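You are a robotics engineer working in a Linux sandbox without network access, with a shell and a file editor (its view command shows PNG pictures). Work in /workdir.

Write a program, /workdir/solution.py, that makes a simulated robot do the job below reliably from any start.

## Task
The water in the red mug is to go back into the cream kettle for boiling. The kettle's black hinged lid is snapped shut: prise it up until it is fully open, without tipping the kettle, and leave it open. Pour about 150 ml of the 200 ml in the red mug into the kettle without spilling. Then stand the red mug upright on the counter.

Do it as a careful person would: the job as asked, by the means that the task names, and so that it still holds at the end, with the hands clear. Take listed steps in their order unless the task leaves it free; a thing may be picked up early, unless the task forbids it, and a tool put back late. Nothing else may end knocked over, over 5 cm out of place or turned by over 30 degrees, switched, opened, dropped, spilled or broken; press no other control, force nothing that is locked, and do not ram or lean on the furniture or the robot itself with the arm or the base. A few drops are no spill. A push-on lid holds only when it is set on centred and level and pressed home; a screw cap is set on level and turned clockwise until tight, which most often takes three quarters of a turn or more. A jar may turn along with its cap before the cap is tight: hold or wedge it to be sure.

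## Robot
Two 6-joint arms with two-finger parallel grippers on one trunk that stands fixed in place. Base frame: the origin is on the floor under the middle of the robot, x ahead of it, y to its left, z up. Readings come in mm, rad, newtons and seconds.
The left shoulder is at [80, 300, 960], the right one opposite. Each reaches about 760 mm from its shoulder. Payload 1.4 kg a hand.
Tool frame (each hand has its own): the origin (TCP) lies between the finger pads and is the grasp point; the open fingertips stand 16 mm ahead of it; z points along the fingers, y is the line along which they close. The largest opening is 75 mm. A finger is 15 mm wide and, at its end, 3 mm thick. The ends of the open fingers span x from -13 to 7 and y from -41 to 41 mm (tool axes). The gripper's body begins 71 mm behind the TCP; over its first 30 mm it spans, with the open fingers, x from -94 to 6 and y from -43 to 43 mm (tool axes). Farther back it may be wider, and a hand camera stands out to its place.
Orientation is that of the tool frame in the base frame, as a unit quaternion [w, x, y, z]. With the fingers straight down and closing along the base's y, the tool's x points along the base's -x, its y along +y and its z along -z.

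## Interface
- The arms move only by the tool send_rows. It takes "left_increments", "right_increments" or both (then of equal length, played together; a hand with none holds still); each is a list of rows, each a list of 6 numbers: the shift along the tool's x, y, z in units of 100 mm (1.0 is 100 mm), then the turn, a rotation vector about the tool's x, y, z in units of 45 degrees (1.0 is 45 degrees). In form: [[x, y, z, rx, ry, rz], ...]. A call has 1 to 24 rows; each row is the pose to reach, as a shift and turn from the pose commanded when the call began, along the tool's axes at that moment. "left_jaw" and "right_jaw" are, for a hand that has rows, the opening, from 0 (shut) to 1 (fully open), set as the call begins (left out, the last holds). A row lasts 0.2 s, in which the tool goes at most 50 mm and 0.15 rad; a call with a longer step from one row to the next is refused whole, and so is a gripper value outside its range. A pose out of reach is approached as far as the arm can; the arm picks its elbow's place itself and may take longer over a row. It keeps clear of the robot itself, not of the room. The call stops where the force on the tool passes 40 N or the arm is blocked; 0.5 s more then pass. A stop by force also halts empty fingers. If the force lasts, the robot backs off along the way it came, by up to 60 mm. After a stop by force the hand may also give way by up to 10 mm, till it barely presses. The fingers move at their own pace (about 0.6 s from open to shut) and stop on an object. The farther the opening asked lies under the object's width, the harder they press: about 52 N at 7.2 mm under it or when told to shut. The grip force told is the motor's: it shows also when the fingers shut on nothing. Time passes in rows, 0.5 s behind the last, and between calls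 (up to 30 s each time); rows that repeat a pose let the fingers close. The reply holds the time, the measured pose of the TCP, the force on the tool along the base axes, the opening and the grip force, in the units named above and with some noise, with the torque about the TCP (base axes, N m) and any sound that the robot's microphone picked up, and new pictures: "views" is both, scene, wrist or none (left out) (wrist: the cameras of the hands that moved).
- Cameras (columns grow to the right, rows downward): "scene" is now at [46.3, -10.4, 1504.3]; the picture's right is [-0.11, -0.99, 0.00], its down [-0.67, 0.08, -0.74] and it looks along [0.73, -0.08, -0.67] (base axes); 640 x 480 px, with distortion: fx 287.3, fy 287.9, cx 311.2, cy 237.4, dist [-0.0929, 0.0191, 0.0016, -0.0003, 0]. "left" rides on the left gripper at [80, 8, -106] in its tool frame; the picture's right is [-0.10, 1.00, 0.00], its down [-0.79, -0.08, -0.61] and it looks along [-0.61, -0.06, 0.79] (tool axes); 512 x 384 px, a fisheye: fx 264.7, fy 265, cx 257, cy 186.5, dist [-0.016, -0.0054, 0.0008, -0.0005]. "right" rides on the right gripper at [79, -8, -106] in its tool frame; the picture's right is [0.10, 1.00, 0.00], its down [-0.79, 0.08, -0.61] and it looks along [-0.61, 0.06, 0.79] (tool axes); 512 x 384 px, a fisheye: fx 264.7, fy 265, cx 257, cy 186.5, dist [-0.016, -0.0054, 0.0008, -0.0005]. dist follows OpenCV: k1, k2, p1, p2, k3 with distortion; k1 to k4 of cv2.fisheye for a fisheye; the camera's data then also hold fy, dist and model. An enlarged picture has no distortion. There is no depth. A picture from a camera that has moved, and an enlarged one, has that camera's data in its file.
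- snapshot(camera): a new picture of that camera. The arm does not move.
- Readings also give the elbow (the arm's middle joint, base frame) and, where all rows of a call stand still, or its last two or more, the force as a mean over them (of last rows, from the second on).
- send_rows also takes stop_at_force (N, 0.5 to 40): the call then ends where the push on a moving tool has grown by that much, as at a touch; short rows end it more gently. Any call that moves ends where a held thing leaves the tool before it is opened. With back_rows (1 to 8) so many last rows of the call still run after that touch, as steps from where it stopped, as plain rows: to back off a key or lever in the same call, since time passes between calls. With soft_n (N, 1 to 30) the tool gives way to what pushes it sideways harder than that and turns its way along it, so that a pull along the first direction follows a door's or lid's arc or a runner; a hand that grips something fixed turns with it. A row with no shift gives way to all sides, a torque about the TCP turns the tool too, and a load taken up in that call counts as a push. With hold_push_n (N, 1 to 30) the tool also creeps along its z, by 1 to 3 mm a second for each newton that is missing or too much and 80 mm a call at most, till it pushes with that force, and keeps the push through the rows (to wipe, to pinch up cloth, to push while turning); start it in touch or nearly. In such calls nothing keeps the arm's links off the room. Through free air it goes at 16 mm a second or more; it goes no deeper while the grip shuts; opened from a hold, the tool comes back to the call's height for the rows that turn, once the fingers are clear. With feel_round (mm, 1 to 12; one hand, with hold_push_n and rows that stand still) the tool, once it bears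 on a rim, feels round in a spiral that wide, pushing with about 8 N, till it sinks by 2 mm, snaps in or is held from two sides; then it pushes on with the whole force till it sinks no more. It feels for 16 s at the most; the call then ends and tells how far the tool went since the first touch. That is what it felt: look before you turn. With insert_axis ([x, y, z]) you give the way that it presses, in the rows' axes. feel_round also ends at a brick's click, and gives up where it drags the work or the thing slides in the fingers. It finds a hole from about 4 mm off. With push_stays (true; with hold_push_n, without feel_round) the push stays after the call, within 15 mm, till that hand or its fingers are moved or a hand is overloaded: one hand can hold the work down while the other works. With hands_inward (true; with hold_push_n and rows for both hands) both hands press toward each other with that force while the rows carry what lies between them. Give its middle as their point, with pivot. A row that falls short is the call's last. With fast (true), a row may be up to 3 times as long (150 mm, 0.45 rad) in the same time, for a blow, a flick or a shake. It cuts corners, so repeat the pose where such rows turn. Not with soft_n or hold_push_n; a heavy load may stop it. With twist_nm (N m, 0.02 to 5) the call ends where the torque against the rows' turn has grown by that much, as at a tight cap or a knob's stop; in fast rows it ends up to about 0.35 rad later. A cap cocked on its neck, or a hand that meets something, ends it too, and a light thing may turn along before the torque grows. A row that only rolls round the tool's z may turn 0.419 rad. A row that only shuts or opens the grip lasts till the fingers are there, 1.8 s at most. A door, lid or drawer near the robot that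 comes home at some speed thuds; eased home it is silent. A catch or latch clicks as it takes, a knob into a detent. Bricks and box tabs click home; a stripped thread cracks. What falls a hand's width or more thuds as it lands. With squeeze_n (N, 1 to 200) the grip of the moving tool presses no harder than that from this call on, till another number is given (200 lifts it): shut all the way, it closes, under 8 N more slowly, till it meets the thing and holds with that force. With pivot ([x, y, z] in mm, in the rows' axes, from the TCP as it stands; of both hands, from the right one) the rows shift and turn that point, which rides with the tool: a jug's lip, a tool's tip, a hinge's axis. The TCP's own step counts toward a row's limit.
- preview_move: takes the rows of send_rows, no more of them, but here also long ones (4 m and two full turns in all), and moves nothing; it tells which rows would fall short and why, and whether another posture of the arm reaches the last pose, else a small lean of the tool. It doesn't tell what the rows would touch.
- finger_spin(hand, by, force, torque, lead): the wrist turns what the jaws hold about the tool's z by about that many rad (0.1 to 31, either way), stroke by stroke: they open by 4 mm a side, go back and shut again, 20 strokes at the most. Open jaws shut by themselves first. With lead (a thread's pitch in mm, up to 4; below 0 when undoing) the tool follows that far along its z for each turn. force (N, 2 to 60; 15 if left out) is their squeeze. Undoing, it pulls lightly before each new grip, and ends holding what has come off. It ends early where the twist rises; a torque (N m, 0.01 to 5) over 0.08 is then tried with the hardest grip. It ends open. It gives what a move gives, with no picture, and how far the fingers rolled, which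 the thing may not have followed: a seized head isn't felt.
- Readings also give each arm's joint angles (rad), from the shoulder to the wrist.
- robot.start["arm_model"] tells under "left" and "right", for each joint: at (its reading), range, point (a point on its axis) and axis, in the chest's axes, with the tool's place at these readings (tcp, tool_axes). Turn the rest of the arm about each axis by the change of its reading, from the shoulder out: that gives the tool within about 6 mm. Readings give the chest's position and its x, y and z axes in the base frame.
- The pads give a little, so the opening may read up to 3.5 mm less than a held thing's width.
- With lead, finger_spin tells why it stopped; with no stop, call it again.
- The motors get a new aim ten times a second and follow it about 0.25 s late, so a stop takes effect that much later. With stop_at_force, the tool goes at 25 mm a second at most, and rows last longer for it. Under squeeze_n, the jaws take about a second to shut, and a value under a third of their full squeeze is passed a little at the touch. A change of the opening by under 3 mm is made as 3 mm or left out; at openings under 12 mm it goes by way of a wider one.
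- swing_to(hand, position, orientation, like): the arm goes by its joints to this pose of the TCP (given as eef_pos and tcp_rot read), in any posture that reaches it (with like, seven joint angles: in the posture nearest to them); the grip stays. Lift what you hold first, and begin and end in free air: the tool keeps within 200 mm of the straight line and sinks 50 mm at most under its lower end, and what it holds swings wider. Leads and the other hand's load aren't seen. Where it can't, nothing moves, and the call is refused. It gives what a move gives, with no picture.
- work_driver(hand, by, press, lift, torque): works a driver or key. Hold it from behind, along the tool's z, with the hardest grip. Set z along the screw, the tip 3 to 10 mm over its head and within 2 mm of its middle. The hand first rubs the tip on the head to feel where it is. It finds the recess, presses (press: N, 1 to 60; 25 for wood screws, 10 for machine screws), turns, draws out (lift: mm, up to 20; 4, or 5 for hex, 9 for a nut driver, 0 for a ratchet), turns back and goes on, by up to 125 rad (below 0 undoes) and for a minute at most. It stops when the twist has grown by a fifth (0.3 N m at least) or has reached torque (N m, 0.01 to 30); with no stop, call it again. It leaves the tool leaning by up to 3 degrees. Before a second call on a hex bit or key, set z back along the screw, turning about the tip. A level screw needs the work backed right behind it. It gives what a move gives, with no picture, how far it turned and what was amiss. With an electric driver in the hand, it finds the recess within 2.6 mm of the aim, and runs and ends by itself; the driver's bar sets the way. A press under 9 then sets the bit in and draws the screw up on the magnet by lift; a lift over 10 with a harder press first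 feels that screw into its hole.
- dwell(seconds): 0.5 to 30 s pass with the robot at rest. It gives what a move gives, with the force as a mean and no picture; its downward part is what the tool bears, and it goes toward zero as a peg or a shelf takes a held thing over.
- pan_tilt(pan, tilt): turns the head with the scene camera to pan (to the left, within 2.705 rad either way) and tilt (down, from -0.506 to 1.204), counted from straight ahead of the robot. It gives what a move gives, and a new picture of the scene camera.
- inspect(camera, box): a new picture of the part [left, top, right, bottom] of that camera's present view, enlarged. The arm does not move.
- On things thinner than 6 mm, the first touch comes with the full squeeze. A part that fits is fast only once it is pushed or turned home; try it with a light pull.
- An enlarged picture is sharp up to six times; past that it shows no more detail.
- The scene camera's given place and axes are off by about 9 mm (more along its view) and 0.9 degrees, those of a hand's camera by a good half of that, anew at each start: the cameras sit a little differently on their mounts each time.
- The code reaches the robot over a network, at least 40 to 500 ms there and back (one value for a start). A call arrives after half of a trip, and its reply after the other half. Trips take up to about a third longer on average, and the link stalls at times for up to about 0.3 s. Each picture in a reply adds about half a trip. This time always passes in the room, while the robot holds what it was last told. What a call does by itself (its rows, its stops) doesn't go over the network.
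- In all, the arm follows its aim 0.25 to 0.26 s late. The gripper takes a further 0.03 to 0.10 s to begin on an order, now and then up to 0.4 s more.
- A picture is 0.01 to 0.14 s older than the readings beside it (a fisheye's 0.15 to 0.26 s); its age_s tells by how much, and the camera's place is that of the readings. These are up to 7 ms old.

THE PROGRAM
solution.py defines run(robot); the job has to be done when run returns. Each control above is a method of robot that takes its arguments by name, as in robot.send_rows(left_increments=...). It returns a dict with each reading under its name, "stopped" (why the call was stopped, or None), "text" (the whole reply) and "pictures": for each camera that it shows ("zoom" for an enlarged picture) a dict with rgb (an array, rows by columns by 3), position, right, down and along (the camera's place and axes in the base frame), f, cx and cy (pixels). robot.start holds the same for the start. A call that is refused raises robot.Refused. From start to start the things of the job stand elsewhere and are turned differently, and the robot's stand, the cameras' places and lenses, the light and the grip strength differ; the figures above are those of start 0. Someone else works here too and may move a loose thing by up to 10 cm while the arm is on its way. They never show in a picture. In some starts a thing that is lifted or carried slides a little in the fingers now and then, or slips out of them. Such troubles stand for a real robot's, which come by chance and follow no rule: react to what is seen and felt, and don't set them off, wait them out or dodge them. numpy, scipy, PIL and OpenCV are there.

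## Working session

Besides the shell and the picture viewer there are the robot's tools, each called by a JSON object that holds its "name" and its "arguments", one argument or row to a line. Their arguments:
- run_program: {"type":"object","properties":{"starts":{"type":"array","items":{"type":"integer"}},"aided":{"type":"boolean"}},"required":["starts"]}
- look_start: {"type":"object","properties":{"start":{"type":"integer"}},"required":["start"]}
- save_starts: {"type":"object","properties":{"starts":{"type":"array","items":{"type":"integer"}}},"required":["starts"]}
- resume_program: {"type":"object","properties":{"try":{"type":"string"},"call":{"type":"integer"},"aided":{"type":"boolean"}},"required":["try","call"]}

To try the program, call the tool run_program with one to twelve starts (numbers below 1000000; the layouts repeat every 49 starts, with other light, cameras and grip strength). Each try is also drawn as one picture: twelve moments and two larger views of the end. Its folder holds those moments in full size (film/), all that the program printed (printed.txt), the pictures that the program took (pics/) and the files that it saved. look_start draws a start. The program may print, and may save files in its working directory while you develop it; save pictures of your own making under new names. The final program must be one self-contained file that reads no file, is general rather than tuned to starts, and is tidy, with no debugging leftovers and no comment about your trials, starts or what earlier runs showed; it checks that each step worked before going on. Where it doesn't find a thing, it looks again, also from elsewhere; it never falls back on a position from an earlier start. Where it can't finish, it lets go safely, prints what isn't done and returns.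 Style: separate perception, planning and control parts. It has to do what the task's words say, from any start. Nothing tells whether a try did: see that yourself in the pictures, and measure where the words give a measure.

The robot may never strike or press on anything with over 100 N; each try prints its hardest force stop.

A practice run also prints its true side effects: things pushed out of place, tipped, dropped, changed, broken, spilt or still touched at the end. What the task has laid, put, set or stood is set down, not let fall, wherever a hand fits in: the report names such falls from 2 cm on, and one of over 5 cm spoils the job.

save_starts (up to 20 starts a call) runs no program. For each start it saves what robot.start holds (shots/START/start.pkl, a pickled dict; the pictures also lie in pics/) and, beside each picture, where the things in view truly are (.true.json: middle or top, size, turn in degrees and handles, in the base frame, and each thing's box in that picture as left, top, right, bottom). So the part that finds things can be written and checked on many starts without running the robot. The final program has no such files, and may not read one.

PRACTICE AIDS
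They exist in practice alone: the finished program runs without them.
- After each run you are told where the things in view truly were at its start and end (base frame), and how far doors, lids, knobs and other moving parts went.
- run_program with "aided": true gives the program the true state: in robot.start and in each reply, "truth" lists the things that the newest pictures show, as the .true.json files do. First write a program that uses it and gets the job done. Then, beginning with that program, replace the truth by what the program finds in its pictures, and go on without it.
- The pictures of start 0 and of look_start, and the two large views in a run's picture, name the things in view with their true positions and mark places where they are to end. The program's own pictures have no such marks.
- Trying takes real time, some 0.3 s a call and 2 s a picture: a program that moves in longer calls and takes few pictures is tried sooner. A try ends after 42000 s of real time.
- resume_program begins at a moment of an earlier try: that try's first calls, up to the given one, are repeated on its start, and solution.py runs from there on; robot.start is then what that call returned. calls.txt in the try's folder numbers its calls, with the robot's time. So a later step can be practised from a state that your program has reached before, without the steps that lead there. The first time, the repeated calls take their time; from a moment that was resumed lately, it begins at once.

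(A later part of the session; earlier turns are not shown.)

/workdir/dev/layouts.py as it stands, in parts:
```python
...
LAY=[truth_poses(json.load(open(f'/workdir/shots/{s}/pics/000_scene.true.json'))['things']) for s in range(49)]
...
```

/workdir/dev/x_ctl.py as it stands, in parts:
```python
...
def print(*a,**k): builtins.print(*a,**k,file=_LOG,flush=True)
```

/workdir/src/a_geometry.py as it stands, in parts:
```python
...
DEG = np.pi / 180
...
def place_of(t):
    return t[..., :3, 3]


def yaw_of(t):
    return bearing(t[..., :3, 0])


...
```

```bash
cd /workdir; cat src/c_things.py src/d_percept.py src/e_plan.py
```

```text
class Kettle:
    """Its frame lies on the counter under the middle of its opening, with x toward the handle."""
    HEIGHT, FOOT_RADIUS, RIM_RADIUS, BAND = 196.0, 79.3, 59.6, 16.2
    RING_R, RING_Z = 58.6, 195.8
    LID_R, LID_Z, LID_RISE = 58.7, 198.7, 8.8
    HEAD_R, HEAD_Z, HEAD_HALF, NECK_R = 11.7, 221.5, 5.7, 4.9
    LID_CUT = -43.0
    BASE_R, BASE_Z = 78.3, 1.9
    HINGE = np.array([58.0, 0.0, 199.0])
    KNOB = np.array([-14.5, 0.0, 221.5])
    FULLY_OPEN = 82 * DEG
    HANDLE = np.array([(62, 176.7), (80, 178.6), (95.6, 179.7), (107.1, 176.5), (116.5, 168.5), (121.8, 156.3),
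                       (124.1, 115), (126.5, 75), (124.7, 60), (116, 48.3), (103.6, 42.1), (79, 36.1)])
    HANDLE_RADIUS, HANDLE_WIDE = 11.1, 11.0
    SPOUT = np.array([(-46, 34), (-60, 20), (-72, 10), (-77, 0)], float)
    SWITCH = np.array([(32, -71, 22), (53, -115, 24)], float)
    MIDDLE = np.array([0.0, 0.0, 150.0])
    CONTRAST = {"dark": 0.35, "faint": 0.1}

    def __init__(self, lid=0.0):
        self.lid = lid

    @staticmethod
    def feature(rgb):
        return np.log(rgb.astype(np.float32).mean(-1) + 25)

    @classmethod
    def lid_pose(cls, angle):
        return turn_about(cls.HINGE, np.multiply.outer(angle, Y))

    def body_distance(self, points):
        return cone_distance(points, self.HEIGHT, self.FOOT_RADIUS + 1, self.RIM_RADIUS)

    def handle_distance(self, points):
        return polyline_distance(points, np.insert(self.HANDLE[[0, 2, 4, 5, 7, 9, 11]], 1, 0, axis=1)) - self.HANDLE_RADIUS

    def knob_distance(self, points):
        return segment_distance(points, self.KNOB - 10 * Z, self.KNOB - 3 * Z) - 12

    def lid_distance(self, points, knob=True):
        points = carry(inverse(self.lid_pose(self.lid)), points)
        radius = norm(points[..., :2])
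        top = 209 - 6 * np.minimum(radius / 56, 1) ** 2
        disc = corner_distance(np.maximum(radius - 56, self.LID_CUT - points[..., 0]),
                               np.maximum(points[..., 2] - top, 196 - points[..., 2]))
        if not knob:
            return disc
        return np.minimum(disc, self.knob_distance(points))

    def lid_outline(self, eye):
        """The dome and the knob against what lies behind them, in the frame of the shut lid."""
        lines = Outline(eye)
        dome = self.LID_Z * Z
        lines.spheroid(dome, self.LID_R, self.LID_RISE, 72, "dark")
        lines.keep(lambda p: (p[:, 2] > self.LID_Z + 0.2) & (p[:, 0] > self.LID_CUT + 3))
        first = len(lines.result()[0])
        head = np.array([self.KNOB[0], 0, self.HEAD_Z])
        lines.spheroid(head, self.HEAD_R, self.HEAD_HALF, 28, "dark")
        lines.keep(lambda p: norm(p[:, :2] - head[:2]) + 3 * (p[:, 2] - head[2] + self.HEAD_HALF) > 12)
        lines.tube(np.linspace(head - 13 * Z, head - 8 * Z, 3), self.NECK_R, "dark")
        points, normals, kinds = lines.result()
        behind = points - 130 * unit(eye - points)
        seen = np.r_[~hidden(eye, behind[:first], self.knob_distance, 260, 1.0),
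                     ~hidden(eye, behind[first:], lambda p: Kettle().lid_distance(p, False), 260, 1.5)]
        return points[seen], normals[seen], kinds[seen]

    def outline(self, eye):
        lines = Outline(eye)
        heights = np.linspace(25, 175, 16)
        lines.flanks(heights, np.interp(heights, [self.BAND, self.HEIGHT], [self.FOOT_RADIUS, self.RIM_RADIUS]), "faint", -1)
        lines.parts = [part for part in lines.parts if abs(bearing(part[0][0])) < 135 * DEG]
        near = lines.arc_facing_eye(65 * DEG, 22)
        lines.ring(self.FOOT_RADIUS, self.BAND, near, "dark", (0, 1))
        lines.ring(self.BASE_R, self.BASE_Z, near, "dark", (0, -1))
        lines.tube(strip_y(self.HANDLE, 7)[1:-1], self.HANDLE_RADIUS, "dark", self.HANDLE_WIDE)
        if self.lid == 0:
            lines.ring(self.RING_R, self.RING_Z, lines.arc_facing_eye(np.arccos(self.RING_R / max(norm(eye[:2]), 70)), 28), "dark", (0, -1))
            lines.keep(lambda p: (p[:, 0] > self.LID_CUT + 3) & (p[:, 0] < 55))
            lines.parts.append(self.lid_outline(eye))
        points, normals, kinds = lines.result()
        seen = ~hidden(eye, points, self.body_distance, 220, -2.5)
        seen &= ~hidden(eye, points, self.handle_distance, 220, -3.5)
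        return points[seen], normals[seen], kinds[seen]


class Mug:
    """Its frame lies in the middle of its foot, with x toward the handle."""
    HEIGHT, RADIUS, BORE, FLOOR = 95.0, 39.5, 35.0, 6.0
    LOW_RADIUS = 38.2
    FOOT_R, FOOT_Z, FOOT_TUBE = 33.0, 5.0, 5.0
    LIP_R, LIP_Z = 38.1, 95.0
    FAR_R, FAR_Z = 39.5, 95.2
    HANDLE = np.array([(43.4, 78.3), (51, 81), (58, 80.4), (64.3, 75.8), (69.5, 69), (72.3, 61), (72, 52.5),
                       (69.3, 44.2), (65, 36.6), (60, 29.3), (53.6, 22.6), (45.8, 18.4)])
    HANDLE_RADIUS, HANDLE_WIDE = 4.2, 7.2
    MIDDLE = np.array([0.0, 0.0, 60.0])
    CONTRAST = {"dark": 0.07, "faint": 0.03}

    @staticmethod
    def feature(rgb):
        """Low where the picture is red."""
        rgb = rgb.astype(np.float32)
        return (np.maximum(rgb[..., 1], rgb[..., 2]) - rgb[..., 0]) / (rgb.sum(-1) + 30)

    def body_distance(self, points):
        return cone_distance(points, self.HEIGHT, self.RADIUS, self.RADIUS)

    def handle_distance(self, points):
        return polyline_distance(points, np.insert(self.HANDLE[[0, 2, 4, 6, 9, 11]], 1, 0, axis=1)) - self.HANDLE_WIDE

    def outline(self, eye):
        lines = Outline(eye)
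        heights = np.linspace(12, 88, 16)
        lines.flanks(heights, np.interp(heights, [12, 88], [self.LOW_RADIUS, self.RADIUS]), "dark")
        if norm(eye[:2]) > 1.3 * self.RADIUS:
            half = 0.9 * np.arccos(self.RADIUS / norm(eye[:2]))
            near, far = lines.arc_facing_eye(half, 24), lines.arc_facing_eye(np.pi - 1.2 * half, 26, np.pi)
            if eye[2] > 5:
                lines.ring(self.FOOT_R, self.FOOT_Z, near, "dark", (0, -1), self.FOOT_TUBE)
            else:
                lines.ring(self.FOOT_R, self.FOOT_Z, far, "dark", (0, -1), self.FOOT_TUBE)
            lines.ring(self.LIP_R, self.LIP_Z, near, "dark", (0, 1))
        else:
            far = lines.arc_facing_eye(np.pi, 48)
        if eye[2] > self.HEIGHT:
            lines.ring(self.FAR_R, self.FAR_Z, far, "faint", (1, 0))
        body = len(lines.result()[0])
        lines.tube(strip_y(self.HANDLE, 4)[1:-1], self.HANDLE_RADIUS, "dark", self.HANDLE_WIDE)
        points, normals, kinds = lines.result()
        # Red on red shows no edge: drop what has the handle or the body before or behind it.
        behind = points - 130 * unit(eye - points)
        seen = np.r_[~hidden(eye, behind[:body], self.handle_distance, 260, 0.5),
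                     ~hidden(eye, behind[body:], self.body_distance, 260, 1.5)]
        return points[seen], normals[seen], kinds[seen]


class Fingers:
    """The edges of the open fingers as the hand's own camera sees them, in the tool frame."""
    SLANT = np.array([(-4.0, 15), (-11.5, 7), (-18.5, -2), (-24.6, -11), (-30.3, -19), (-34.6, -27)])  # x, z
    BACK = np.array([(4.2, 16), (5.5, 4), (6.5, -9), (10.0, -21), (14.0, -33), (17.8, -45)])  # thickness, z
    TIP = 18.9
    MIDDLE = np.zeros(3)
    CONTRAST = {"dark": 0.15}
    feature = staticmethod(Kettle.feature)

    def __init__(self, opening):
        self.opening = opening

    def outline(self, eye):
        lines, half = Outline(eye), self.opening / 2
        thickness, z = resample(self.BACK, 4).T
        for sign in (1, -1):
            lines.curve(np.insert(resample(self.SLANT, 4), 1, sign * half, axis=1), -sign * Y, "dark")
            lines.curve(np.c_[np.interp(z, [-55, 18], [11, 4.5]), sign * (half + thickness), z], sign * Y, "dark")
            lines.curve(np.array([(4, sign * (half + y), self.TIP) for y in (0.9, 1.4, 1.9)]), Z, "dark")
        return lines.result()


# ======================================================================================
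# Perception
# ======================================================================================

class View:
    """A picture with its camera. `blocked` tells which points the robot itself hides."""

    def __init__(self, picture, moved=np.eye(4), blocked=None):
        self.rgb, self.blocked = picture["rgb"], blocked
        self.pose = moved @ pose(picture["position"], np.array([picture[k] for k in ("right", "down", "along")]).T)
        self.eye = place_of(self.pose)
        self.focal = np.array([picture["f"], picture.get("fy", picture["f"])])
        self.centre = np.array([picture["cx"], picture["cy"]])
        self.lens = np.array(picture.get("dist", np.zeros(5)), float)
        self.fisheye = picture.get("model") == "fisheye"
        self.size = np.array(self.rgb.shape[1::-1])

    def project(self, points):
        c = (np.asarray(points, float) - self.eye) @ self.pose[:3, :3]
        k = self.lens
        if self.fisheye:
            radius = norm(c[..., :2]) + 1e-9
            angle = np.arctan2(radius, c[..., 2])
            a2 = np.minimum(angle, 1.5) ** 2
            flat = c[..., :2] * (angle * (1 + a2 * (k[0] + a2 * (k[1] + a2 * (k[2] + a2 * k[3])))) / radius)[..., None]
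        else:
            x, y = (c[..., i] / np.maximum(c[..., 2], 1) for i in (0, 1))
            r2 = np.minimum(x * x + y * y, 3)
            gain = 1 + r2 * (k[0] + r2 * (k[1] + r2 * k[4]))
            flat = np.stack([x * gain + 2 * k[2] * x * y + k[3] * (r2 + 2 * x * x),
                             y * gain + k[2] * (r2 + 2 * y * y) + 2 * k[3] * x * y], -1)
        return flat * self.focal + self.centre

    def shows(self, points, border=2):
        pixels = self.project(points)
        inside = ((pixels >= border) & (pixels <= self.size - 1 - border)).all(-1)
        return inside & (norm(pixels - self.centre) < 1.05 * self.focal[0]) if self.fisheye else inside

    def sample(self, image, points):
        pixels = self.project(points).astype(np.float32)
        rows = pixels.reshape(-1, pixels.shape[-2], 2)
        values = cv2.remap(image, rows[..., 0], rows[..., 1], cv2.INTER_LINEAR, borderMode=cv2.BORDER_REPLICATE)
        return values.reshape(pixels.shape[:-1] + image.shape[2:])

    def grain(self, point):
        """The size of a pixel at a point."""
        return norm(point - self.eye) / self.focal[0]

    def box_round(self, point, half):
        """The box for an enlarged picture that shows `half` above and below a point."""
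        size = np.minimum(half / self.grain(point) * np.array([4 / 3, 1]), self.size / 2 - 1)
        middle = np.clip(self.project(point), size, self.size - size)
        return [int(round(v)) for v in np.r_[middle - size, middle + size]]


def find_edges(view, image, model, at, reach):
    """Searches across each edge of the model's outline for the picture's edge.

    Gives the points, their normals, how far along these the edge lies, and how clear it is (0 to 1).
    """
    points, normals, kinds = model.outline(carry(inverse(at), view.eye))
    points, normals = carry(at, points), normals @ at[:3, :3].T
    seen = view.shows(points + reach * normals) & view.shows(points - reach * normals)
    if view.blocked is not None:
        seen &= ~view.blocked(view.eye, points)
    points, normals, kinds = points[seen], normals[seen], kinds[seen]
    if not len(points):
        return points, normals, np.zeros(0), np.zeros(0), kinds
    step = max(reach / 12, 0.5 * view.grain(points.mean(0)))
    count = int(np.ceil(reach / step))
    offsets = np.arange(-count - 3, count + 4) * step
    profile = view.sample(image, points[:, None] + offsets[:, None] * normals[:, None])
    rise = (profile[:, 4:] + profile[:, 3:-1] - profile[:, 1:-3] - profile[:, :-4]) / 2
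    offsets = offsets[2:-2]
    contrast = np.array([model.CONTRAST[kind] for kind in kinds])[:, None]
    merit = np.tanh(rise / contrast / 2) * (1 - 0.5 * (offsets / reach) ** 2)
    best, rows = merit[:, 1:-1].argmax(1) + 1, np.arange(len(points))
    before, peak, after = (rise[rows, best + k] for k in (-1, 0, 1))
    shift = np.clip(0.5 * (after - before) / np.maximum(2 * peak - before - after, 1e-6), -1, 1)
    return points, normals, offsets[best] + shift * step, np.clip(peak / contrast[:, 0], 0, 1), kinds


def fit(view, model, guess, slack, reaches=(10, 6, 4, 2.5, 2, 1.5), start=None):
    """The pose at which a model's outline lies on the picture's edges, and the share of it that does.

    `slack` is how far the pose may be expected to lie from the guess: three shifts and three turns.
    """
    image = cv2.GaussianBlur(model.feature(view.rgb), (0, 0), 0.8)
    at, stiffness = guess if start is None else start, 1 / np.square(slack)
    for reach in reaches:
        points, normals, offsets, clear, kinds = find_edges(view, image, model, at, reach)
        if len(points) < 12:
            return at, 0.0
        middle = carry(at, model.MIDDLE)
        strayed = np.r_[middle - carry(guess, model.MIDDLE), rotation_vector(at @ inverse(guess))]
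        rows = np.c_[normals, np.cross(points - middle, normals)]
        move, scale = np.zeros(6), reach
        for _ in range(6):
            weights = clear ** 2 / (1 + ((offsets - rows @ move) / scale) ** 2) ** 2 / (0.3 + 0.2 * reach) ** 2
            move = np.linalg.solve(rows.T @ (weights[:, None] * rows) + np.diag(stiffness),
                                   rows.T @ (weights * offsets) - stiffness * strayed)
            scale = max(0.6 * scale, 0.35 * reach)
        at = pose(move[:3]) @ turn_about(middle, move[3:]) @ at
    tolerance = max(1.0, 1.5 * view.grain(middle))
    return at, float(np.mean(clear * (np.abs(offsets - rows @ move) < tolerance)))


def edge_agreement(view, image, model, at, shifts, step):
    """How well the model's outline lies on edges of the picture, for each of some shifts of the model."""
    points, normals, kinds = model.outline(carry(inverse(at), view.eye))
    points, normals = carry(at, points), normals @ at[:3, :3].T
    contrast = np.array([model.CONTRAST[kind] for kind in kinds])
    blurred = cv2.GaussianBlur(image, (0, 0), max(0.6, 0.5 * step / view.grain(points.mean(0))))
    points = points + shifts[:, None]
    rise = view.sample(blurred, points + 0.7 * step * normals) - view.sample(blurred, points - 0.7 * step * normals)
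    seen = view.shows(points)
    return (np.tanh(rise / contrast / 1.5) * seen).sum(-1) / (seen.sum(-1) + 0.25 * seen.shape[-1])


def best_apart(scores, places, spacing, count):
    """The indices of the highest scores whose places lie some way apart."""
    scores, chosen = scores.copy(), []
    while len(chosen) < count and np.isfinite(scores).any():
        chosen.append(int(np.argmax(scores)))
        scores[norm(places - places[chosen[-1]]) < spacing] = -np.inf
    return chosen


def search(view, model, guess, slack, span):
    """As fit, for a model that may lie up to `span` from the guess."""
    along = unit(carry(guess, model.MIDDLE) - view.eye)
    axes = tool_pose((0, 0, 0), along, view.pose[:3, 0])[:3, :3]
    across = np.arange(-span, span + 1, 4.0)
    shifts = np.stack(np.meshgrid(across, across, np.linspace(-0.6, 0.6, 5) * span), -1).reshape(-1, 3)
    scores = edge_agreement(view, model.feature(view.rgb), model, guess, shifts @ axes.T, 4.0)
    starts = [guess] + [pose(axes @ shifts[k]) @ guess for k in best_apart(scores, shifts[:, :2], 10, 3)]
    return max((fit(view, model, guess, slack, (10, 8, 6, 4, 2.5, 2, 1.5), start) for start in starts), key=lambda r: r[1])


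# ======================================================================================
# Planning
# ======================================================================================

COUNTER = 900.0


def finger_balls(opening):
    """Balls (x, y, z, radius) that fill the fingers, in the tool frame."""
    one = np.array([(3, 2, 13, 3), (-5, 2, 13, 3), (3, 2.5, 2, 3), (-14, 2.5, 4, 3), (2, 4, -10, 4), (-25, 4, -8, 4),
                    (-12, 4, -9, 4), (0, 7, -25, 7), (-38, 7, -24, 7), (-19, 7, -25, 7),
                    (-4, 12, -45, 12), (-30, 12, -45, 12), (-56, 12, -46, 12)], float) + (0, opening / 2, 0, 0)
    return np.r_[one, one * (1, -1, 1, 1)]


def body_balls(opening):
    """Balls that fill the gripper's body, its motor and its camera."""
    reach = max(45.0, opening / 2 + 31) - 15
    plate = [(x, y, -78, 19) for x in (-10, -44, -79) for y in (-reach, 0, reach)]
    rest = [(-44, 0, -115, 32), (-44, 0, -145, 32), (-80, 0, -108, 17),
            (5, 0, -122, 13), (30, 0, -121, 14), (55, 0, -120, 16), (88, 0, -118, 27)]
    return np.array(plate + rest, float)


def arm_balls(side, q):
    """Middles and radii of balls that fill the arm's links."""
    tool, joints = forward(side, q)
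    shoulder, elbow, knuckle, wrist = np.moveaxis(joints, -2, 0)
    back = unit(np.cross(wrist - knuckle, heading(q[..., 0] + np.pi / 2)))
    middles = [wrist, wrist + 55 * back, knuckle, knuckle + 45 * back]
    middles += [elbow + share * (knuckle - elbow) for share in (0, 0.2, 0.4, 0.6, 0.8)]
    middles += [shoulder + share * (elbow - shoulder) for share in (0.2, 0.45, 0.7)]
    return np.stack(middles, -2), np.array([38, 44, 44, 38, 58, 52, 45, 42, 42, 48, 48, 50], float)


def joint_margin(side, tool):
    """The joint angles for tool poses, and how far they stay from any limit (degrees; reach in 2 mm)."""
    q, spare = solve_joints(side, tool)
    return q, np.minimum(np.minimum(q - JOINT_LOW, JOINT_HIGH - q).min(-1) / DEG, spare / 2)
```

```bash
cd /workdir; cat dev/x_ctl.py dev/lib.py dev/layouts.py dev/mk.sh dev/r; cat dev/e3.py
```

```text
import pickle
np.set_printoptions(precision=1,suppress=True,linewidth=200)
def reading_pose(rep,side):
    w,x,y,z=rep[side+'_tcp_rot']; return pose(rep[side+'_eef_pos'],Rotation.from_quat([x,y,z,w]).as_matrix())
def delta(a,b,pt=(0,0,0)): return np.r_[carry(a,np.array(pt,float))-carry(b,np.array(pt,float)),rotation_vector(a@inverse(b))/DEG]
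class Bot:
    def __init__(s,robot):
        s.r=robot; s.rep=robot.start; s.log=[]; s.mount={}; s.T={}
        s.cmd={h:s.pose(h) for h in SIDE}; s.off={h:np.eye(4) for h in SIDE}; s.take(robot.start)
    def take(s,rep):
        if 'left_eef_pos' in rep: s.rep=rep
        for t in rep.get('truth',[])[::-1]:
            if t['name']=='mug' and 'mug' in s.T and t['centre'][0]>600 and t['yaw'] in (38,136) and t['tilt']==0: continue
            s.T[t['name']]=t
        return rep
    def pose(s,h): return reading_pose(s.rep,h)
    def true(s,h): return s.pose(h)@s.off[h]
    def K(s): return upright(np.r_[s.T['kettle']['centre'][:2],900.]-28.5*heading(s.T['kettle']['yaw']*DEG),s.T['kettle']['yaw']*DEG)
    def M(s):
        a=s.T['mug']['yaw']*DEG; return upright(np.r_[s.T['mug']['centre'][:2],900.]-19*heading(a),a)
    def follow(s,h,poses,jaw=None,**kw):
        for i in range(0,len(poses),24):
            part=np.array(poses[i:i+24]); rel=inverse(s.cmd[h])@part
            a={h+'_increments':np.c_[place_of(rel)/100,rotation_vector(rel)/(np.pi/4)].tolist()}
            if jaw is not None: a[h+'_jaw']=jaw
            s.take(s.r.send_rows(**a,**kw)); s.cmd[h]=part[-1]
            extra=[l for l in s.rep['text'].split('\n') if not l.startswith(('left_','right_','clock','chest','head','left joints','right joints'))]
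            if extra: print('   TEXT',extra)
            if s.rep['stopped']:
                print('STOPPED',s.rep['stopped']); s.cmd[h]=s.pose(h); return False
        return True
    def line(s,h,T,step=40,turn=0.13,**kw):
        T=T@inverse(s.off[h]); d,a=gap(s.cmd[h],T); n=int(max(d/step,a/turn))+1
        return s.follow(h,blend(s.cmd[h],T,np.arange(1,n+1)/n),**kw)
    def settle(s,h,T,n=3):
        T=T@inverse(s.off[h])
        for _ in range(n):
            d,a=gap(T,s.pose(h))
            if d<1.5: break
            if d>25 or a>0.12: print('FAR',d,a); break
            s.follow(h,[T@inverse(s.pose(h))@s.cmd[h]])
    def jaw(s,h,v,n=4,**kw): return s.follow(h,[s.cmd[h]]*n,jaw=v,**kw)
    def joints(s,h,T,**kw):
        T=T@inverse(s.off[h]); q0=solve_joints(h,s.cmd[h])[0]; q1,m=solve_joints(h,T)
        print('q',q1/DEG,m)
        n=2
        while True:
            P=forward(h,q0+(q1-q0)*np.linspace(0,1,n+1)[:,None])[0]; d,a=gap(P[:-1],P[1:])
            if d.max()<45 and a.max()<0.14: break
            n+=1
        return s.follow(h,P[1:],**kw)
    def park(s):
        for h in SIDE:
            p=place_of(s.cmd[h])
            if p[2]<950: s.line(h,pose([min(p[0]-30,300),p[1],p[2]+20],s.cmd[h][:3,:3]))
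            s.joints(h,forward(h,[SIDE[h]*0.9,-0.1,1.75,1.3,0,0])[0])
    def look(s,h,model,W,slack=(25,25,25,.06,.06,.06),span=56,apply=True):
        s.follow(h,[s.cmd[h]],views='wrist'); pic=s.rep['pictures'][h]; T=s.true(h); w=s.rep[h+'_width']; R=s.pose(h)
        if h not in s.mount or s.mount[h][1]<0.9:
            s.mount[h]=fit(View(pic,inverse(R)),Fingers(w),np.eye(4),(5,5,5,.01,.01,.01),(10,6,4,2.5,1.5,1))
        v=View(pic,T@inverse(s.mount[h][0])@inverse(R),lambda eye,P: hidden(carry(inverse(T),eye),carry(inverse(T),P),lambda p:gripper_distance(p,w),400,3))
        F,sc=search(v,model,W,slack,span)
        off=inverse(R)@W@inverse(F)@T
        if apply and sc>0.4: s.off[h]=off
        s.log.append(dict(pic=pic,read=R,W=W,off=off,width=w,side=h,model=type(model).__name__,mount=s.mount[h][0],sc=sc,q=joints_from_reading(h,s.rep[h+'_joint angles'])))
        print('look',h,round(sc,2),'off(tool)',delta(off,np.eye(4)),'base',delta(R@off,R))
    def say(s,h,tag=''):
        print(tag,h,'t',s.rep['clock'],'p-cmd',delta(s.pose(h),s.cmd[h]),'F',s.rep[h+'_force'],'M',s.rep[h+'_moment'],'w',s.rep[h+'_width'],s.rep[h+'_grasp_force'])
    def scene(s,P,half):
        v=View(s.scn); return s.take(s.r.inspect(camera='scene',box=v.box_round(np.array(P,float),half)))['pictures']['zoom']
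    def save(s): pickle.dump(s.log,open('log.pkl','wb'))
def clear_kettle(K,lid,T,q,side,opening,fingers=True,knob=False):
    k=Kettle(lid); Ki=inverse(K)
    B=body_balls(opening); A,ra=arm_balls(side,q)
    P=carry(Ki,np.concatenate([carry(T,B[:,:3]),A],-2)); r=np.r_[B[:,3],ra]
    f=lambda P,kn: np.minimum.reduce([k.body_distance(P),k.handle_distance(P),k.lid_distance(P,kn),segment_distance(P,[-50,0,180],[-68,0,184])-13,P[...,2]])
    c=(f(P,True)-r).min(-1)
    F=finger_balls(opening); cf=(f(carry(Ki,carry(T,F[:,:3])),knob)-F[:,3]).min(-1)
    return c,cf
def knob_grasp(K,side,angles=(0,10,20,30,45,60,70,82)):
    az,pit=[a.ravel() for a in np.meshgrid(np.arange(0,360,10)*DEG,np.arange(20,75,5)*DEG,indexing='ij')]
    along=heading(az)*np.cos(pit)[:,None]-np.sin(pit)[:,None]*Z
    G=tool_pose(Kettle.KNOB,along,heading(az+np.pi/2))@pose((0,0,0))
    q,sc=joint_margin(side,K@G@pose((0,0,-70))); sc=sc+3
    for a in angles:
        T=K@Kettle.lid_pose(a*DEG)@G; q,m=joint_margin(side,T); c,cf=clear_kettle(K,a*DEG,T,q,side,25)
        sc=np.minimum.reduce([sc,m,c,cf*10+5])
    i=np.argmax(sc); print('grasp',az[i]/DEG,pit[i]/DEG,sc[i]); return G[i]
import builtins
_LOG=open('trace.txt','w') if __name__!='lib' else None
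def print(*a,**k): builtins.print(*a,**k,file=_LOG,flush=True)
import glob,pickle,time,json,sys,os
for _f in sorted(glob.glob('/workdir/src/[a-z]_*.py')): exec(compile(open(_f).read(),_f,'exec'))
from mont import mont
np.set_printoptions(precision=2,suppress=True,linewidth=200)
def truth_poses(T):
    T={t['name']:t for t in T[::-1]}
    K=upright(np.r_[T['kettle lid']['centre'][:2],900.],T['kettle']['yaw']*DEG)
    a=T['mug']['yaw']*DEG
    return K,upright(np.r_[T['mug']['centre'][:2],900.]-19*heading(a),a)
def draw(view,model,at,im=None,sc=1):
    if im is None: im=cv2.resize(view.rgb[...,::-1],None,fx=sc,fy=sc,interpolation=cv2.INTER_CUBIC).copy()
    image = cv2.GaussianBlur(model.feature(view.rgb), (0, 0), 0.8)
    P,N,o,c,k=find_edges(view,image,model,at,2.0)
    for p,oo,cc in zip(view.project(P),o,c):
        col=(0,255,0) if cc>0.5 and abs(oo)<1 else (255,0,255) if cc>0.5 else (255,255,0)
        cv2.circle(im,tuple(int(round(v)) for v in (p+.5)*sc-.5),1,col,-1)
    return im
def delta(a,b,pt=(0,0,0)): return np.r_[carry(a,np.array(pt,float))-carry(b,np.array(pt,float)),rotation_vector(a@inverse(b))/DEG]
from lib import *
LAY=[truth_poses(json.load(open(f'/workdir/shots/{s}/pics/000_scene.true.json'))['things']) for s in range(49)]
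def clear_kettle(K,lid,T,q,side,opening,fingers=True,knob=False):
    k=Kettle(lid); Ki=inverse(K)
    B=body_balls(opening); A,ra=arm_balls(side,q)
    P=carry(Ki,np.concatenate([carry(T,B[:,:3]),A],-2)); r=np.r_[B[:,3],ra]
    f=lambda P,kn: np.minimum.reduce([k.body_distance(P),k.handle_distance(P),k.lid_distance(P,kn),segment_distance(P,[-50,0,180],[-68,0,184])-13,P[...,2]])
    c=(f(P,True)-r).min(-1)
    F=finger_balls(opening); cf=(f(carry(Ki,carry(T,F[:,:3])),knob)-F[:,3]).min(-1)
    return c,cf
#!/bin/bash
cat /workdir/src/[a-e]_*.py /workdir/dev/x_ctl.py /workdir/dev/$1 > /workdir/solution.py
#!/bin/bash
cd /workdir; exec python3 dev/$1.py "${@:2}"
def run(robot):
    b=Bot(robot); h='left'; b.park()
    b.scn=b.take(robot.pan_tilt(pan=0.0,tilt=0.85))['pictures']['scene']
    K=b.K(); G0=knob_grasp(K,h); G=K@G0
    def st(t=''): k=b.T['kettle']; print(t,'    lid',b.T['kettle lid']['now'],'tilt',k['tilt'],'slid',delta(b.K(),K)[[0,1,5]],'F',b.rep[h+'_force'],'w',b.rep[h+'_width'])
    b.joints(h,pose([0,0,25])@G@pose([0,0,-90])); b.look(h,Kettle(),K)
    for back,up in ((30,5),):
        P=pose([0,0,up])@G@pose([0,0,-back]); b.line(h,P); b.settle(h,P); b.look(h,Kettle(),K,span=20)
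    b.line(h,G,step=10); b.settle(h,G); b.look(h,Kettle(),K,span=12); b.settle(h,G)
    b.jaw(h,0,n=5); b.say(h)
    arc=lambda x: K@Kettle.lid_pose(x*DEG)@G0@inverse(b.off[h])
    b.follow(h,[arc(x) for x in np.arange(2,21,2)]); st()
    if b.T['kettle lid']['now']>4:
        a=20
        while a<100 and b.T['kettle lid']['now']<81.5:
            n=a+(10 if a<70 else 4); b.follow(h,[arc(x) for x in np.arange(a+2,n+1,2)]); a=n; st(a)
            if a in (50,70): b.look(h,Kettle(a*DEG),K,apply=False,span=12)
        b.log.append(dict(open=b.scene(carry(K,Kettle.MIDDLE),200),T=dict(b.T)))
        for back in (0,5,10,15,20,30):
            if back: b.follow(h,[arc(a-back)]); st(('to',a-back))
            b.jaw(h,0.45,n=2); st('open'); b.take(robot.dwell(seconds=2)); st('dwell')
            if b.T['kettle lid']['now']<50: break
            b.jaw(h,0,n=4,squeeze_n=15); st('shut')
    b.save()
```

```bash
cd /workdir; cat dev/s3.py dev/s4.py dev/s2.py; cat dev/e2.py; cat dev/mont.py; dev/r layouts; python3 - <<'E'
import sys; sys.path.insert(0,'dev')
from layouts import *
for i,(K,M) in enumerate(LAY): print(i, place_of(K)[:2].round(), round(yaw_of(K)/DEG), '|', place_of(M)[:2].round(), round(yaw_of(M)/DEG))
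E
```

```text
from layouts import *
def hold_poses():
    out=[]
    for p,t in (((92,0,179.5),X),((113,0,172),unit([.75,0,-.66])),((122.5,0,145),-Z),((124,0,115),-Z),((126,0,85),-Z)):
        al,ga,sg=[a.ravel() for a in np.meshgrid(np.arange(0,360,15)*DEG,np.arange(-60,61,15)*DEG,(1,-1),indexing='ij')]
        n=np.cross(t,Y); c=np.cos(al)[:,None]*Y+np.sin(al)[:,None]*n
        a=np.cos(ga)[:,None]*np.cross(t,c)*sg[:,None]+np.sin(ga)[:,None]*t
        out.append(tool_pose(p,a,c)@pose((10,0,10)))
    return np.concatenate(out)
def knob_poses():
    az,pit=[a.ravel() for a in np.meshgrid(np.arange(0,360,10)*DEG,np.arange(0,65,7.5)*DEG,indexing='ij')]
    along=heading(az)*np.cos(pit)[:,None]-np.sin(pit)[:,None]*Z
    return tool_pose(Kettle.KNOB,along,heading(az+np.pi/2))@pose((1,0,-6)),az,pit
H=hold_poses(); G,az,pit=knob_poses()
def balls(side,T,q,w):
    B=np.r_[body_balls(w),finger_balls(w)[[0,4,10,12,13,17,23,25]]]; A,ra=arm_balls(side,q)
    return np.concatenate([carry(T,B[:,:3]),A],-2),np.r_[B[:,3],ra]
class KB(Kettle):
    def handle_distance(s,p): return np.full(p.shape[:-1],99.)
for s,(K,M) in enumerate(LAY):
    out=[]
    for hold,lift in (('right','left'),('left','right')):
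        T=K@H; q,m=joint_margin(hold,T); m=np.minimum(m,joint_margin(hold,T@pose((0,0,-50)))[1]+2); ok=m>0; T,q,m=T[ok],q[ok],m[ok]
        if not ok.any(): out.append('no hold'.ljust(30)); continue
        c,cf=clear_kettle(K,0,T,q,hold,45); P,r=balls(hold,T,q,45); c=np.minimum(c,(P[...,2]-r).min(-1)-915)
        sh=np.minimum.reduce([m,c/2,cf*2])
        TL=K@G; ql,ml=joint_margin(lift,TL); ml=np.minimum(ml,joint_margin(lift,pose((0,0,20))@TL)[1]); cl,_=clear_kettle(K,0,TL,ql,lift,45); sl=np.minimum(ml,cl)
        i=np.argsort(-sh)[:60]; j=np.argsort(-sl)[:40]
        PL,rl=balls(lift,TL[j],ql[j],45)
        d=(norm(P[i][:,None,:,None]-PL[None,:,None])-r[:,None]-rl).min((-1,-2))
        sc=np.minimum(np.minimum(sh[i][:,None],sl[j]),d/2)
        out.append(f'hold {hold} {sh.max():4.0f} lift {sl.max():4.0f} both {sc.max():4.0f}')
    print(s,place_of(K)[:2],round(yaw_of(K)/DEG),*out,sep='\t')
from layouts import *
def grid(*a): return [x.ravel() for x in np.meshgrid(*a,indexing='ij')]
def side_pose(place,az,pit): return tool_pose(place,heading(az)*np.cos(pit)[:,None]-np.sin(pit)[:,None]*Z,heading(az+np.pi/2))
def mug_at(tilt,head,aim,lift):
    """pose of pour frame: origin foot, x toward lip"""
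    d=40.; h=np.interp(tilt,[0,30*DEG,46*DEG,75*DEG],[115,75,52,28])+lift
    lip=np.stack([aim+0*h,0*h,196+h],-1)-np.interp(tilt,[0,46*DEG,75*DEG],[30,18,12])*heading(head)
    return upright(lip,head)@pose((0,0,0),rotation(tilt*Y))@pose((-38,0,-95))
ring=np.concatenate([np.c_[heading(np.arange(12)*30*DEG)[:,:2]*37,np.full(12,z)] for z in (3,33,63,92)])
head,aim,lift,dl,sg,pit=grid(np.arange(0,360,15)*DEG,(-12.,),(0.,20,45),np.arange(90,271,22.5)*DEG,(1,-1),np.array([20,30,45])*DEG)
G=side_pose(37.3*heading(dl)+82*Z,dl+sg*np.pi/2,pit)@pose((0,0,0))
k=Kettle(82*DEG); cl=np.full(len(head),99.); TT=[]
for t in np.array([0,30,46,60,78])*DEG:
    Mp=mug_at(t,head,aim,lift); T=Mp@G; TT.append(T)
    B=np.r_[body_balls(5),finger_balls(5)]; P=np.concatenate([carry(T,B[:,:3]),carry(Mp,ring)],-2); r=np.r_[B[:,3],np.full(48,3)]
    d=np.minimum.reduce([k.body_distance(P),k.handle_distance(P),k.lid_distance(P),segment_distance(P,[-50,0,180],[-68,0,184])-13])
    cl=np.minimum(cl,(d-r).min(-1))
print((cl>12).sum(),len(cl))
paz,ppit=grid(np.arange(0,360,10)*DEG,np.array([20,30,45])*DEG)
for s,(K,M) in enumerate(LAY):
    out=[]
    for side in SIDE:
        m=np.min([joint_margin(side,K@T)[1] for T in TT],0); sc=np.minimum(m,cl-6)
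        pk={}
        for g in (1,-1):
            T=side_pose(place_of(M)+37.3*heading(paz-g*np.pi/2)+82*Z,paz,ppit); mm=np.minimum(joint_margin(side,T)[1],joint_margin(side,pose((0,0,60))@T)[1])
            for p in np.unique(ppit): pk[g,p]=mm[ppit==p].max()
        pick=np.array([pk[g,p] for g,p in zip(sg,pit)])
        both=np.minimum(sc,pick); i=np.argmax(np.minimum(both,8)-lift/10)
        out.append(f'{side} pour {sc[lift==0].max():3.0f} {sc[lift==20].max():3.0f} {sc.max():3.0f} pick {pick.max():3.0f} | {both[i]:3.0f} l{lift[i]:2.0f} d{dl[i]/DEG*sg[i]%360:3.0f}')
    print(s,place_of(K)[:2].astype(int),round(yaw_of(K)/DEG),place_of(M)[:2].astype(int),*out,sep='\t')
from layouts import *
def prise_poses(e=36*DEG):
    be,sw,sg=[a.ravel() for a in np.meshgrid(np.arange(-70,71,5)*DEG,np.arange(-30,31,10)*DEG,(1,-1),indexing='ij')]
    u=np.array([np.cos(e),0,np.sin(e)]); v=np.array([np.sin(e),0,-np.cos(e)])
    al=np.cos(be)[:,None]*v+np.sin(be)[:,None]*Y
    G=tool_pose((-47,0,203),al,sg[:,None]*u)@pose((3,0,-10))
    return turn_about(Kettle.KNOB,sw[:,None]*Z)@G,be,sw,sg
G,be,sw,sg=prise_poses()
for s,(K,M) in enumerate(LAY):
    out=[]
    for side in SIDE:
        T=K@G; q,m=joint_margin(side,T); m=np.minimum(m,joint_margin(side,T@pose((0,0,-40)))[1]+2)
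        c,cf=clear_kettle(K,0,T,q,side,40); sc=np.minimum(m,c)
        ok=sc>5
        if ok.any():
            i=np.argmin(np.where(ok,np.abs(be)+2*np.abs(sw),9)); out.append(f'{side} beta {be[i]/DEG:4.0f} sw {sw[i]/DEG:4.0f} sg {sg[i]:2d} m {sc[i]:3.0f} roll {q[i,5]/DEG:4.0f}')
        else: out.append(f'{side} none {sc.max():4.0f}'.ljust(44))
    print(s,place_of(K)[:2],round(yaw_of(K)/DEG),*out,sep='\t')
def twist_grasp(K,side):
    az,pit=[a.ravel() for a in np.meshgrid(np.arange(0,360,5)*DEG,np.arange(15,50,5)*DEG,indexing='ij')]
    along=heading(az)*np.cos(pit)[:,None]-np.sin(pit)[:,None]*Z
    G=tool_pose(Kettle.KNOB,along,heading(az+np.pi/2))@pose((0,0,0))
    q,sc=joint_margin(side,K@G@pose((0,0,-70))); sc=sc+3
    for a in (0,15):
        T=K@turn_about(Kettle.KNOB,a*DEG*Y)@G; q,m=joint_margin(side,T); c,cf=clear_kettle(K,0,T,q,side,25)
        sc=np.minimum.reduce([sc,m,c])
    val=np.minimum(sc,8)*10-np.abs(np.abs(wrap(az))/DEG-90)*0.5-pit/DEG
    i=np.argmax(val); print('grasp',az[i]/DEG,pit[i]/DEG,sc[i]); return G[i]
def run(robot):
    b=Bot(robot); h='left'; b.park()
    b.scn=b.take(robot.pan_tilt(pan=0.0,tilt=0.85))['pictures']['scene']
    K=b.K(); G=K@twist_grasp(K,h)
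    b.joints(h,pose([0,0,25])@G@pose([0,0,-110])); b.look(h,Kettle(),K)
    K=b.K(); G=K@twist_grasp(K,h)
    for back,up in ((70,10),(30,5)):
        P=pose([0,0,up])@G@pose([0,0,-back]); b.line(h,P); b.settle(h,P); b.look(h,Kettle(),K,span=20)
    b.line(h,G,step=10); b.settle(h,G); b.look(h,Kettle(),K,span=12); b.settle(h,G)
    b.jaw(h,0,n=5); b.say(h); print('err',delta(b.true(h),G)); b.look(h,Kettle(),K,span=12,apply=False)
    C=b.cmd[h]@b.off[h]; a=0; ax=K[:3,1]; M0=np.array(b.rep[h+'_moment']); F0=np.array(b.rep[h+'_force']); T0=b.pose(h); out=[]
    def st():
        k=b.T['kettle']; dM=np.array(b.rep[h+'_moment'])-M0; dF=(np.array(b.rep[h+'_force'])-F0)@K[:3,:3]
        print(a,'lid',b.T['kettle lid']['now'],'tilt',k['tilt'],k['foot_top_z'][0],'slid',place_of(inverse(K)@b.K())[:2],'M',round(dM@ax,2),'F',dF,'hand',round(rotation_vector(b.pose(h)@inverse(T0))@ax/DEG,1),'w',b.rep[h+'_width'])
        out.append((-dM@ax,k['tilt']))
    while a<36:
        a+=2
        b.follow(h,[turn_about(carry(K,Kettle.KNOB+(10,0,0)),a*DEG*ax)@C@inverse(b.off[h])]); st()
        if b.T['kettle']['tilt']>4 or b.T['kettle lid']['now']>3: break
    builtins.print('lid',b.T['kettle lid']['now'],'a',a,'max',np.max(out,0).round(2).tolist(),'grip',b.rep[h+'_grasp_force'],b.rep[h+'_width'])
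    b.follow(h,[C@inverse(b.off[h])]*2 if a<8 else blend(b.cmd[h],C@inverse(b.off[h]),np.linspace(.2,1,5))); b.jaw(h,0.6); b.line(h,G@pose([0,0,-70]))
    b.save()
import sys,cv2,numpy as np
def mont(files,out,cols=3,scale=1.0,labels=None):
    ims=[]
    for i,f in enumerate(files):
        im=cv2.imread(f) if isinstance(f,str) else f.copy()
        im=cv2.resize(im,None,fx=scale,fy=scale,interpolation=cv2.INTER_AREA if scale<1 else cv2.INTER_CUBIC)
        lab=labels[i] if labels else (f[-28:] if isinstance(f,str) else str(i))
        cv2.putText(im,str(lab),(4,16),0,0.5,(0,255,255),1)
        ims.append(im)
    H=max(i.shape[0] for i in ims);W=max(i.shape[1] for i in ims)
    rows=(len(ims)+cols-1)//cols
    M=np.zeros((rows*H,cols*W,3),np.uint8)
    for i,im in enumerate(ims):
        M[i//cols*H:i//cols*H+im.shape[0],i%cols*W:i%cols*W+im.shape[1]]=im
    cv2.imwrite(out,M)
if __name__=='__main__':
    mont(sys.argv[4:],sys.argv[1],int(sys.argv[2]),float(sys.argv[3]))
0 [580. 157.] 127 | [570. -74.] 64
1 [446.  49.] 115 | [ 431. -187.] -146
2 [541. 171.] 120 | [ 599. -122.] 11
3 [464. 148.] 88 | [ 427. -180.] 92
4 [541. 279.] -78 | [439.  20.] 62
5 [401. 175.] -89 | [ 452. -164.] -172
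6 [498. 212.] -87 | [ 499. -124.] -66
7 [551. 188.] -2 | [ 674. -144.] -63
8 [544. 208.] 121 | [475. -92.] 82
9 [545. -31.] 77 | [ 586. -246.] 115
10 [516. 146.] -56 | [ 471. -147.] 65
11 [542. 172.] 100 | [ 540. -127.] 23
12 [493.  74.] 55 | [ 410. -219.] 93
13 [565.  78.] 103 | [ 554. -300.] 111
14 [576.  90.] 54 | [ 634. -255.] 109
15 [535. 145.] 7 | [ 564. -140.] -66
16 [581.  45.] 95 | [ 597. -162.] -55
17 [544. 193.] 83 | [ 532. -101.] 161
18 [525. 163.] -173 | [ 568. -151.] 84
19 [598. 156.] 134 | [ 693. -190.] -68
20 [581.  94.] 143 | [ 559. -199.] 90
21 [547. 150.] 80 | [ 535. -109.] -143
22 [556. 123.] 90 | [ 558. -120.] 180
23 [597. 210.] 178 | [ 700. -152.] 179
24 [569. 244.] -175 | [451. -14.] -105
25 [609. 172.] -101 | [ 525. -168.] 82
26 [499. 187.] -96 | [ 438. -110.] -105
27 [551.  63.] 101 | [ 424. -194.] -88
28 [464. 196.] -77 | [ 583. -153.] -123
29 [531. 119.] -149 | [384. -92.] -87
30 [564. 144.] 98 | [ 592. -146.] 60
31 [536. 295.] -132 | [510. -54.] -166
32 [559. 178.] 69 | [ 637. -159.] -128
33 [526. 219.] -128 | [ 438. -140.] 28
34 [589. 116.] -79 | [ 486. -122.] -38
35 [554. 135.] 82 | [ 645. -179.] 98
36 [512.  57.] 19 | [ 567. -181.] -130
37 [566. 143.] 33 | [ 568. -203.] 15
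38 [507. 163.] -73 | [ 513. -257.] 160
39 [597. 110.] -48 | [ 689. -205.] -78
40 [539. 282.] 102 | [429.  32.] 85
41 [562. 184.] -162 | [ 647. -136.] 103
42 [505. 152.] 56 | [ 618. -205.] 14
43 [519. 122.] 135 | [ 490. -189.] -107
44 [569. 167.] 2 | [ 657. -187.] 116
45 [538. 119.] -89 | [ 575. -213.] -10
46 [581.  12.] 68 | [ 569. -288.] 70
47 [604. 123.] 90 | [480. -80.] -177
48 [541. 193.] -153 | [612. -74.] -163
```

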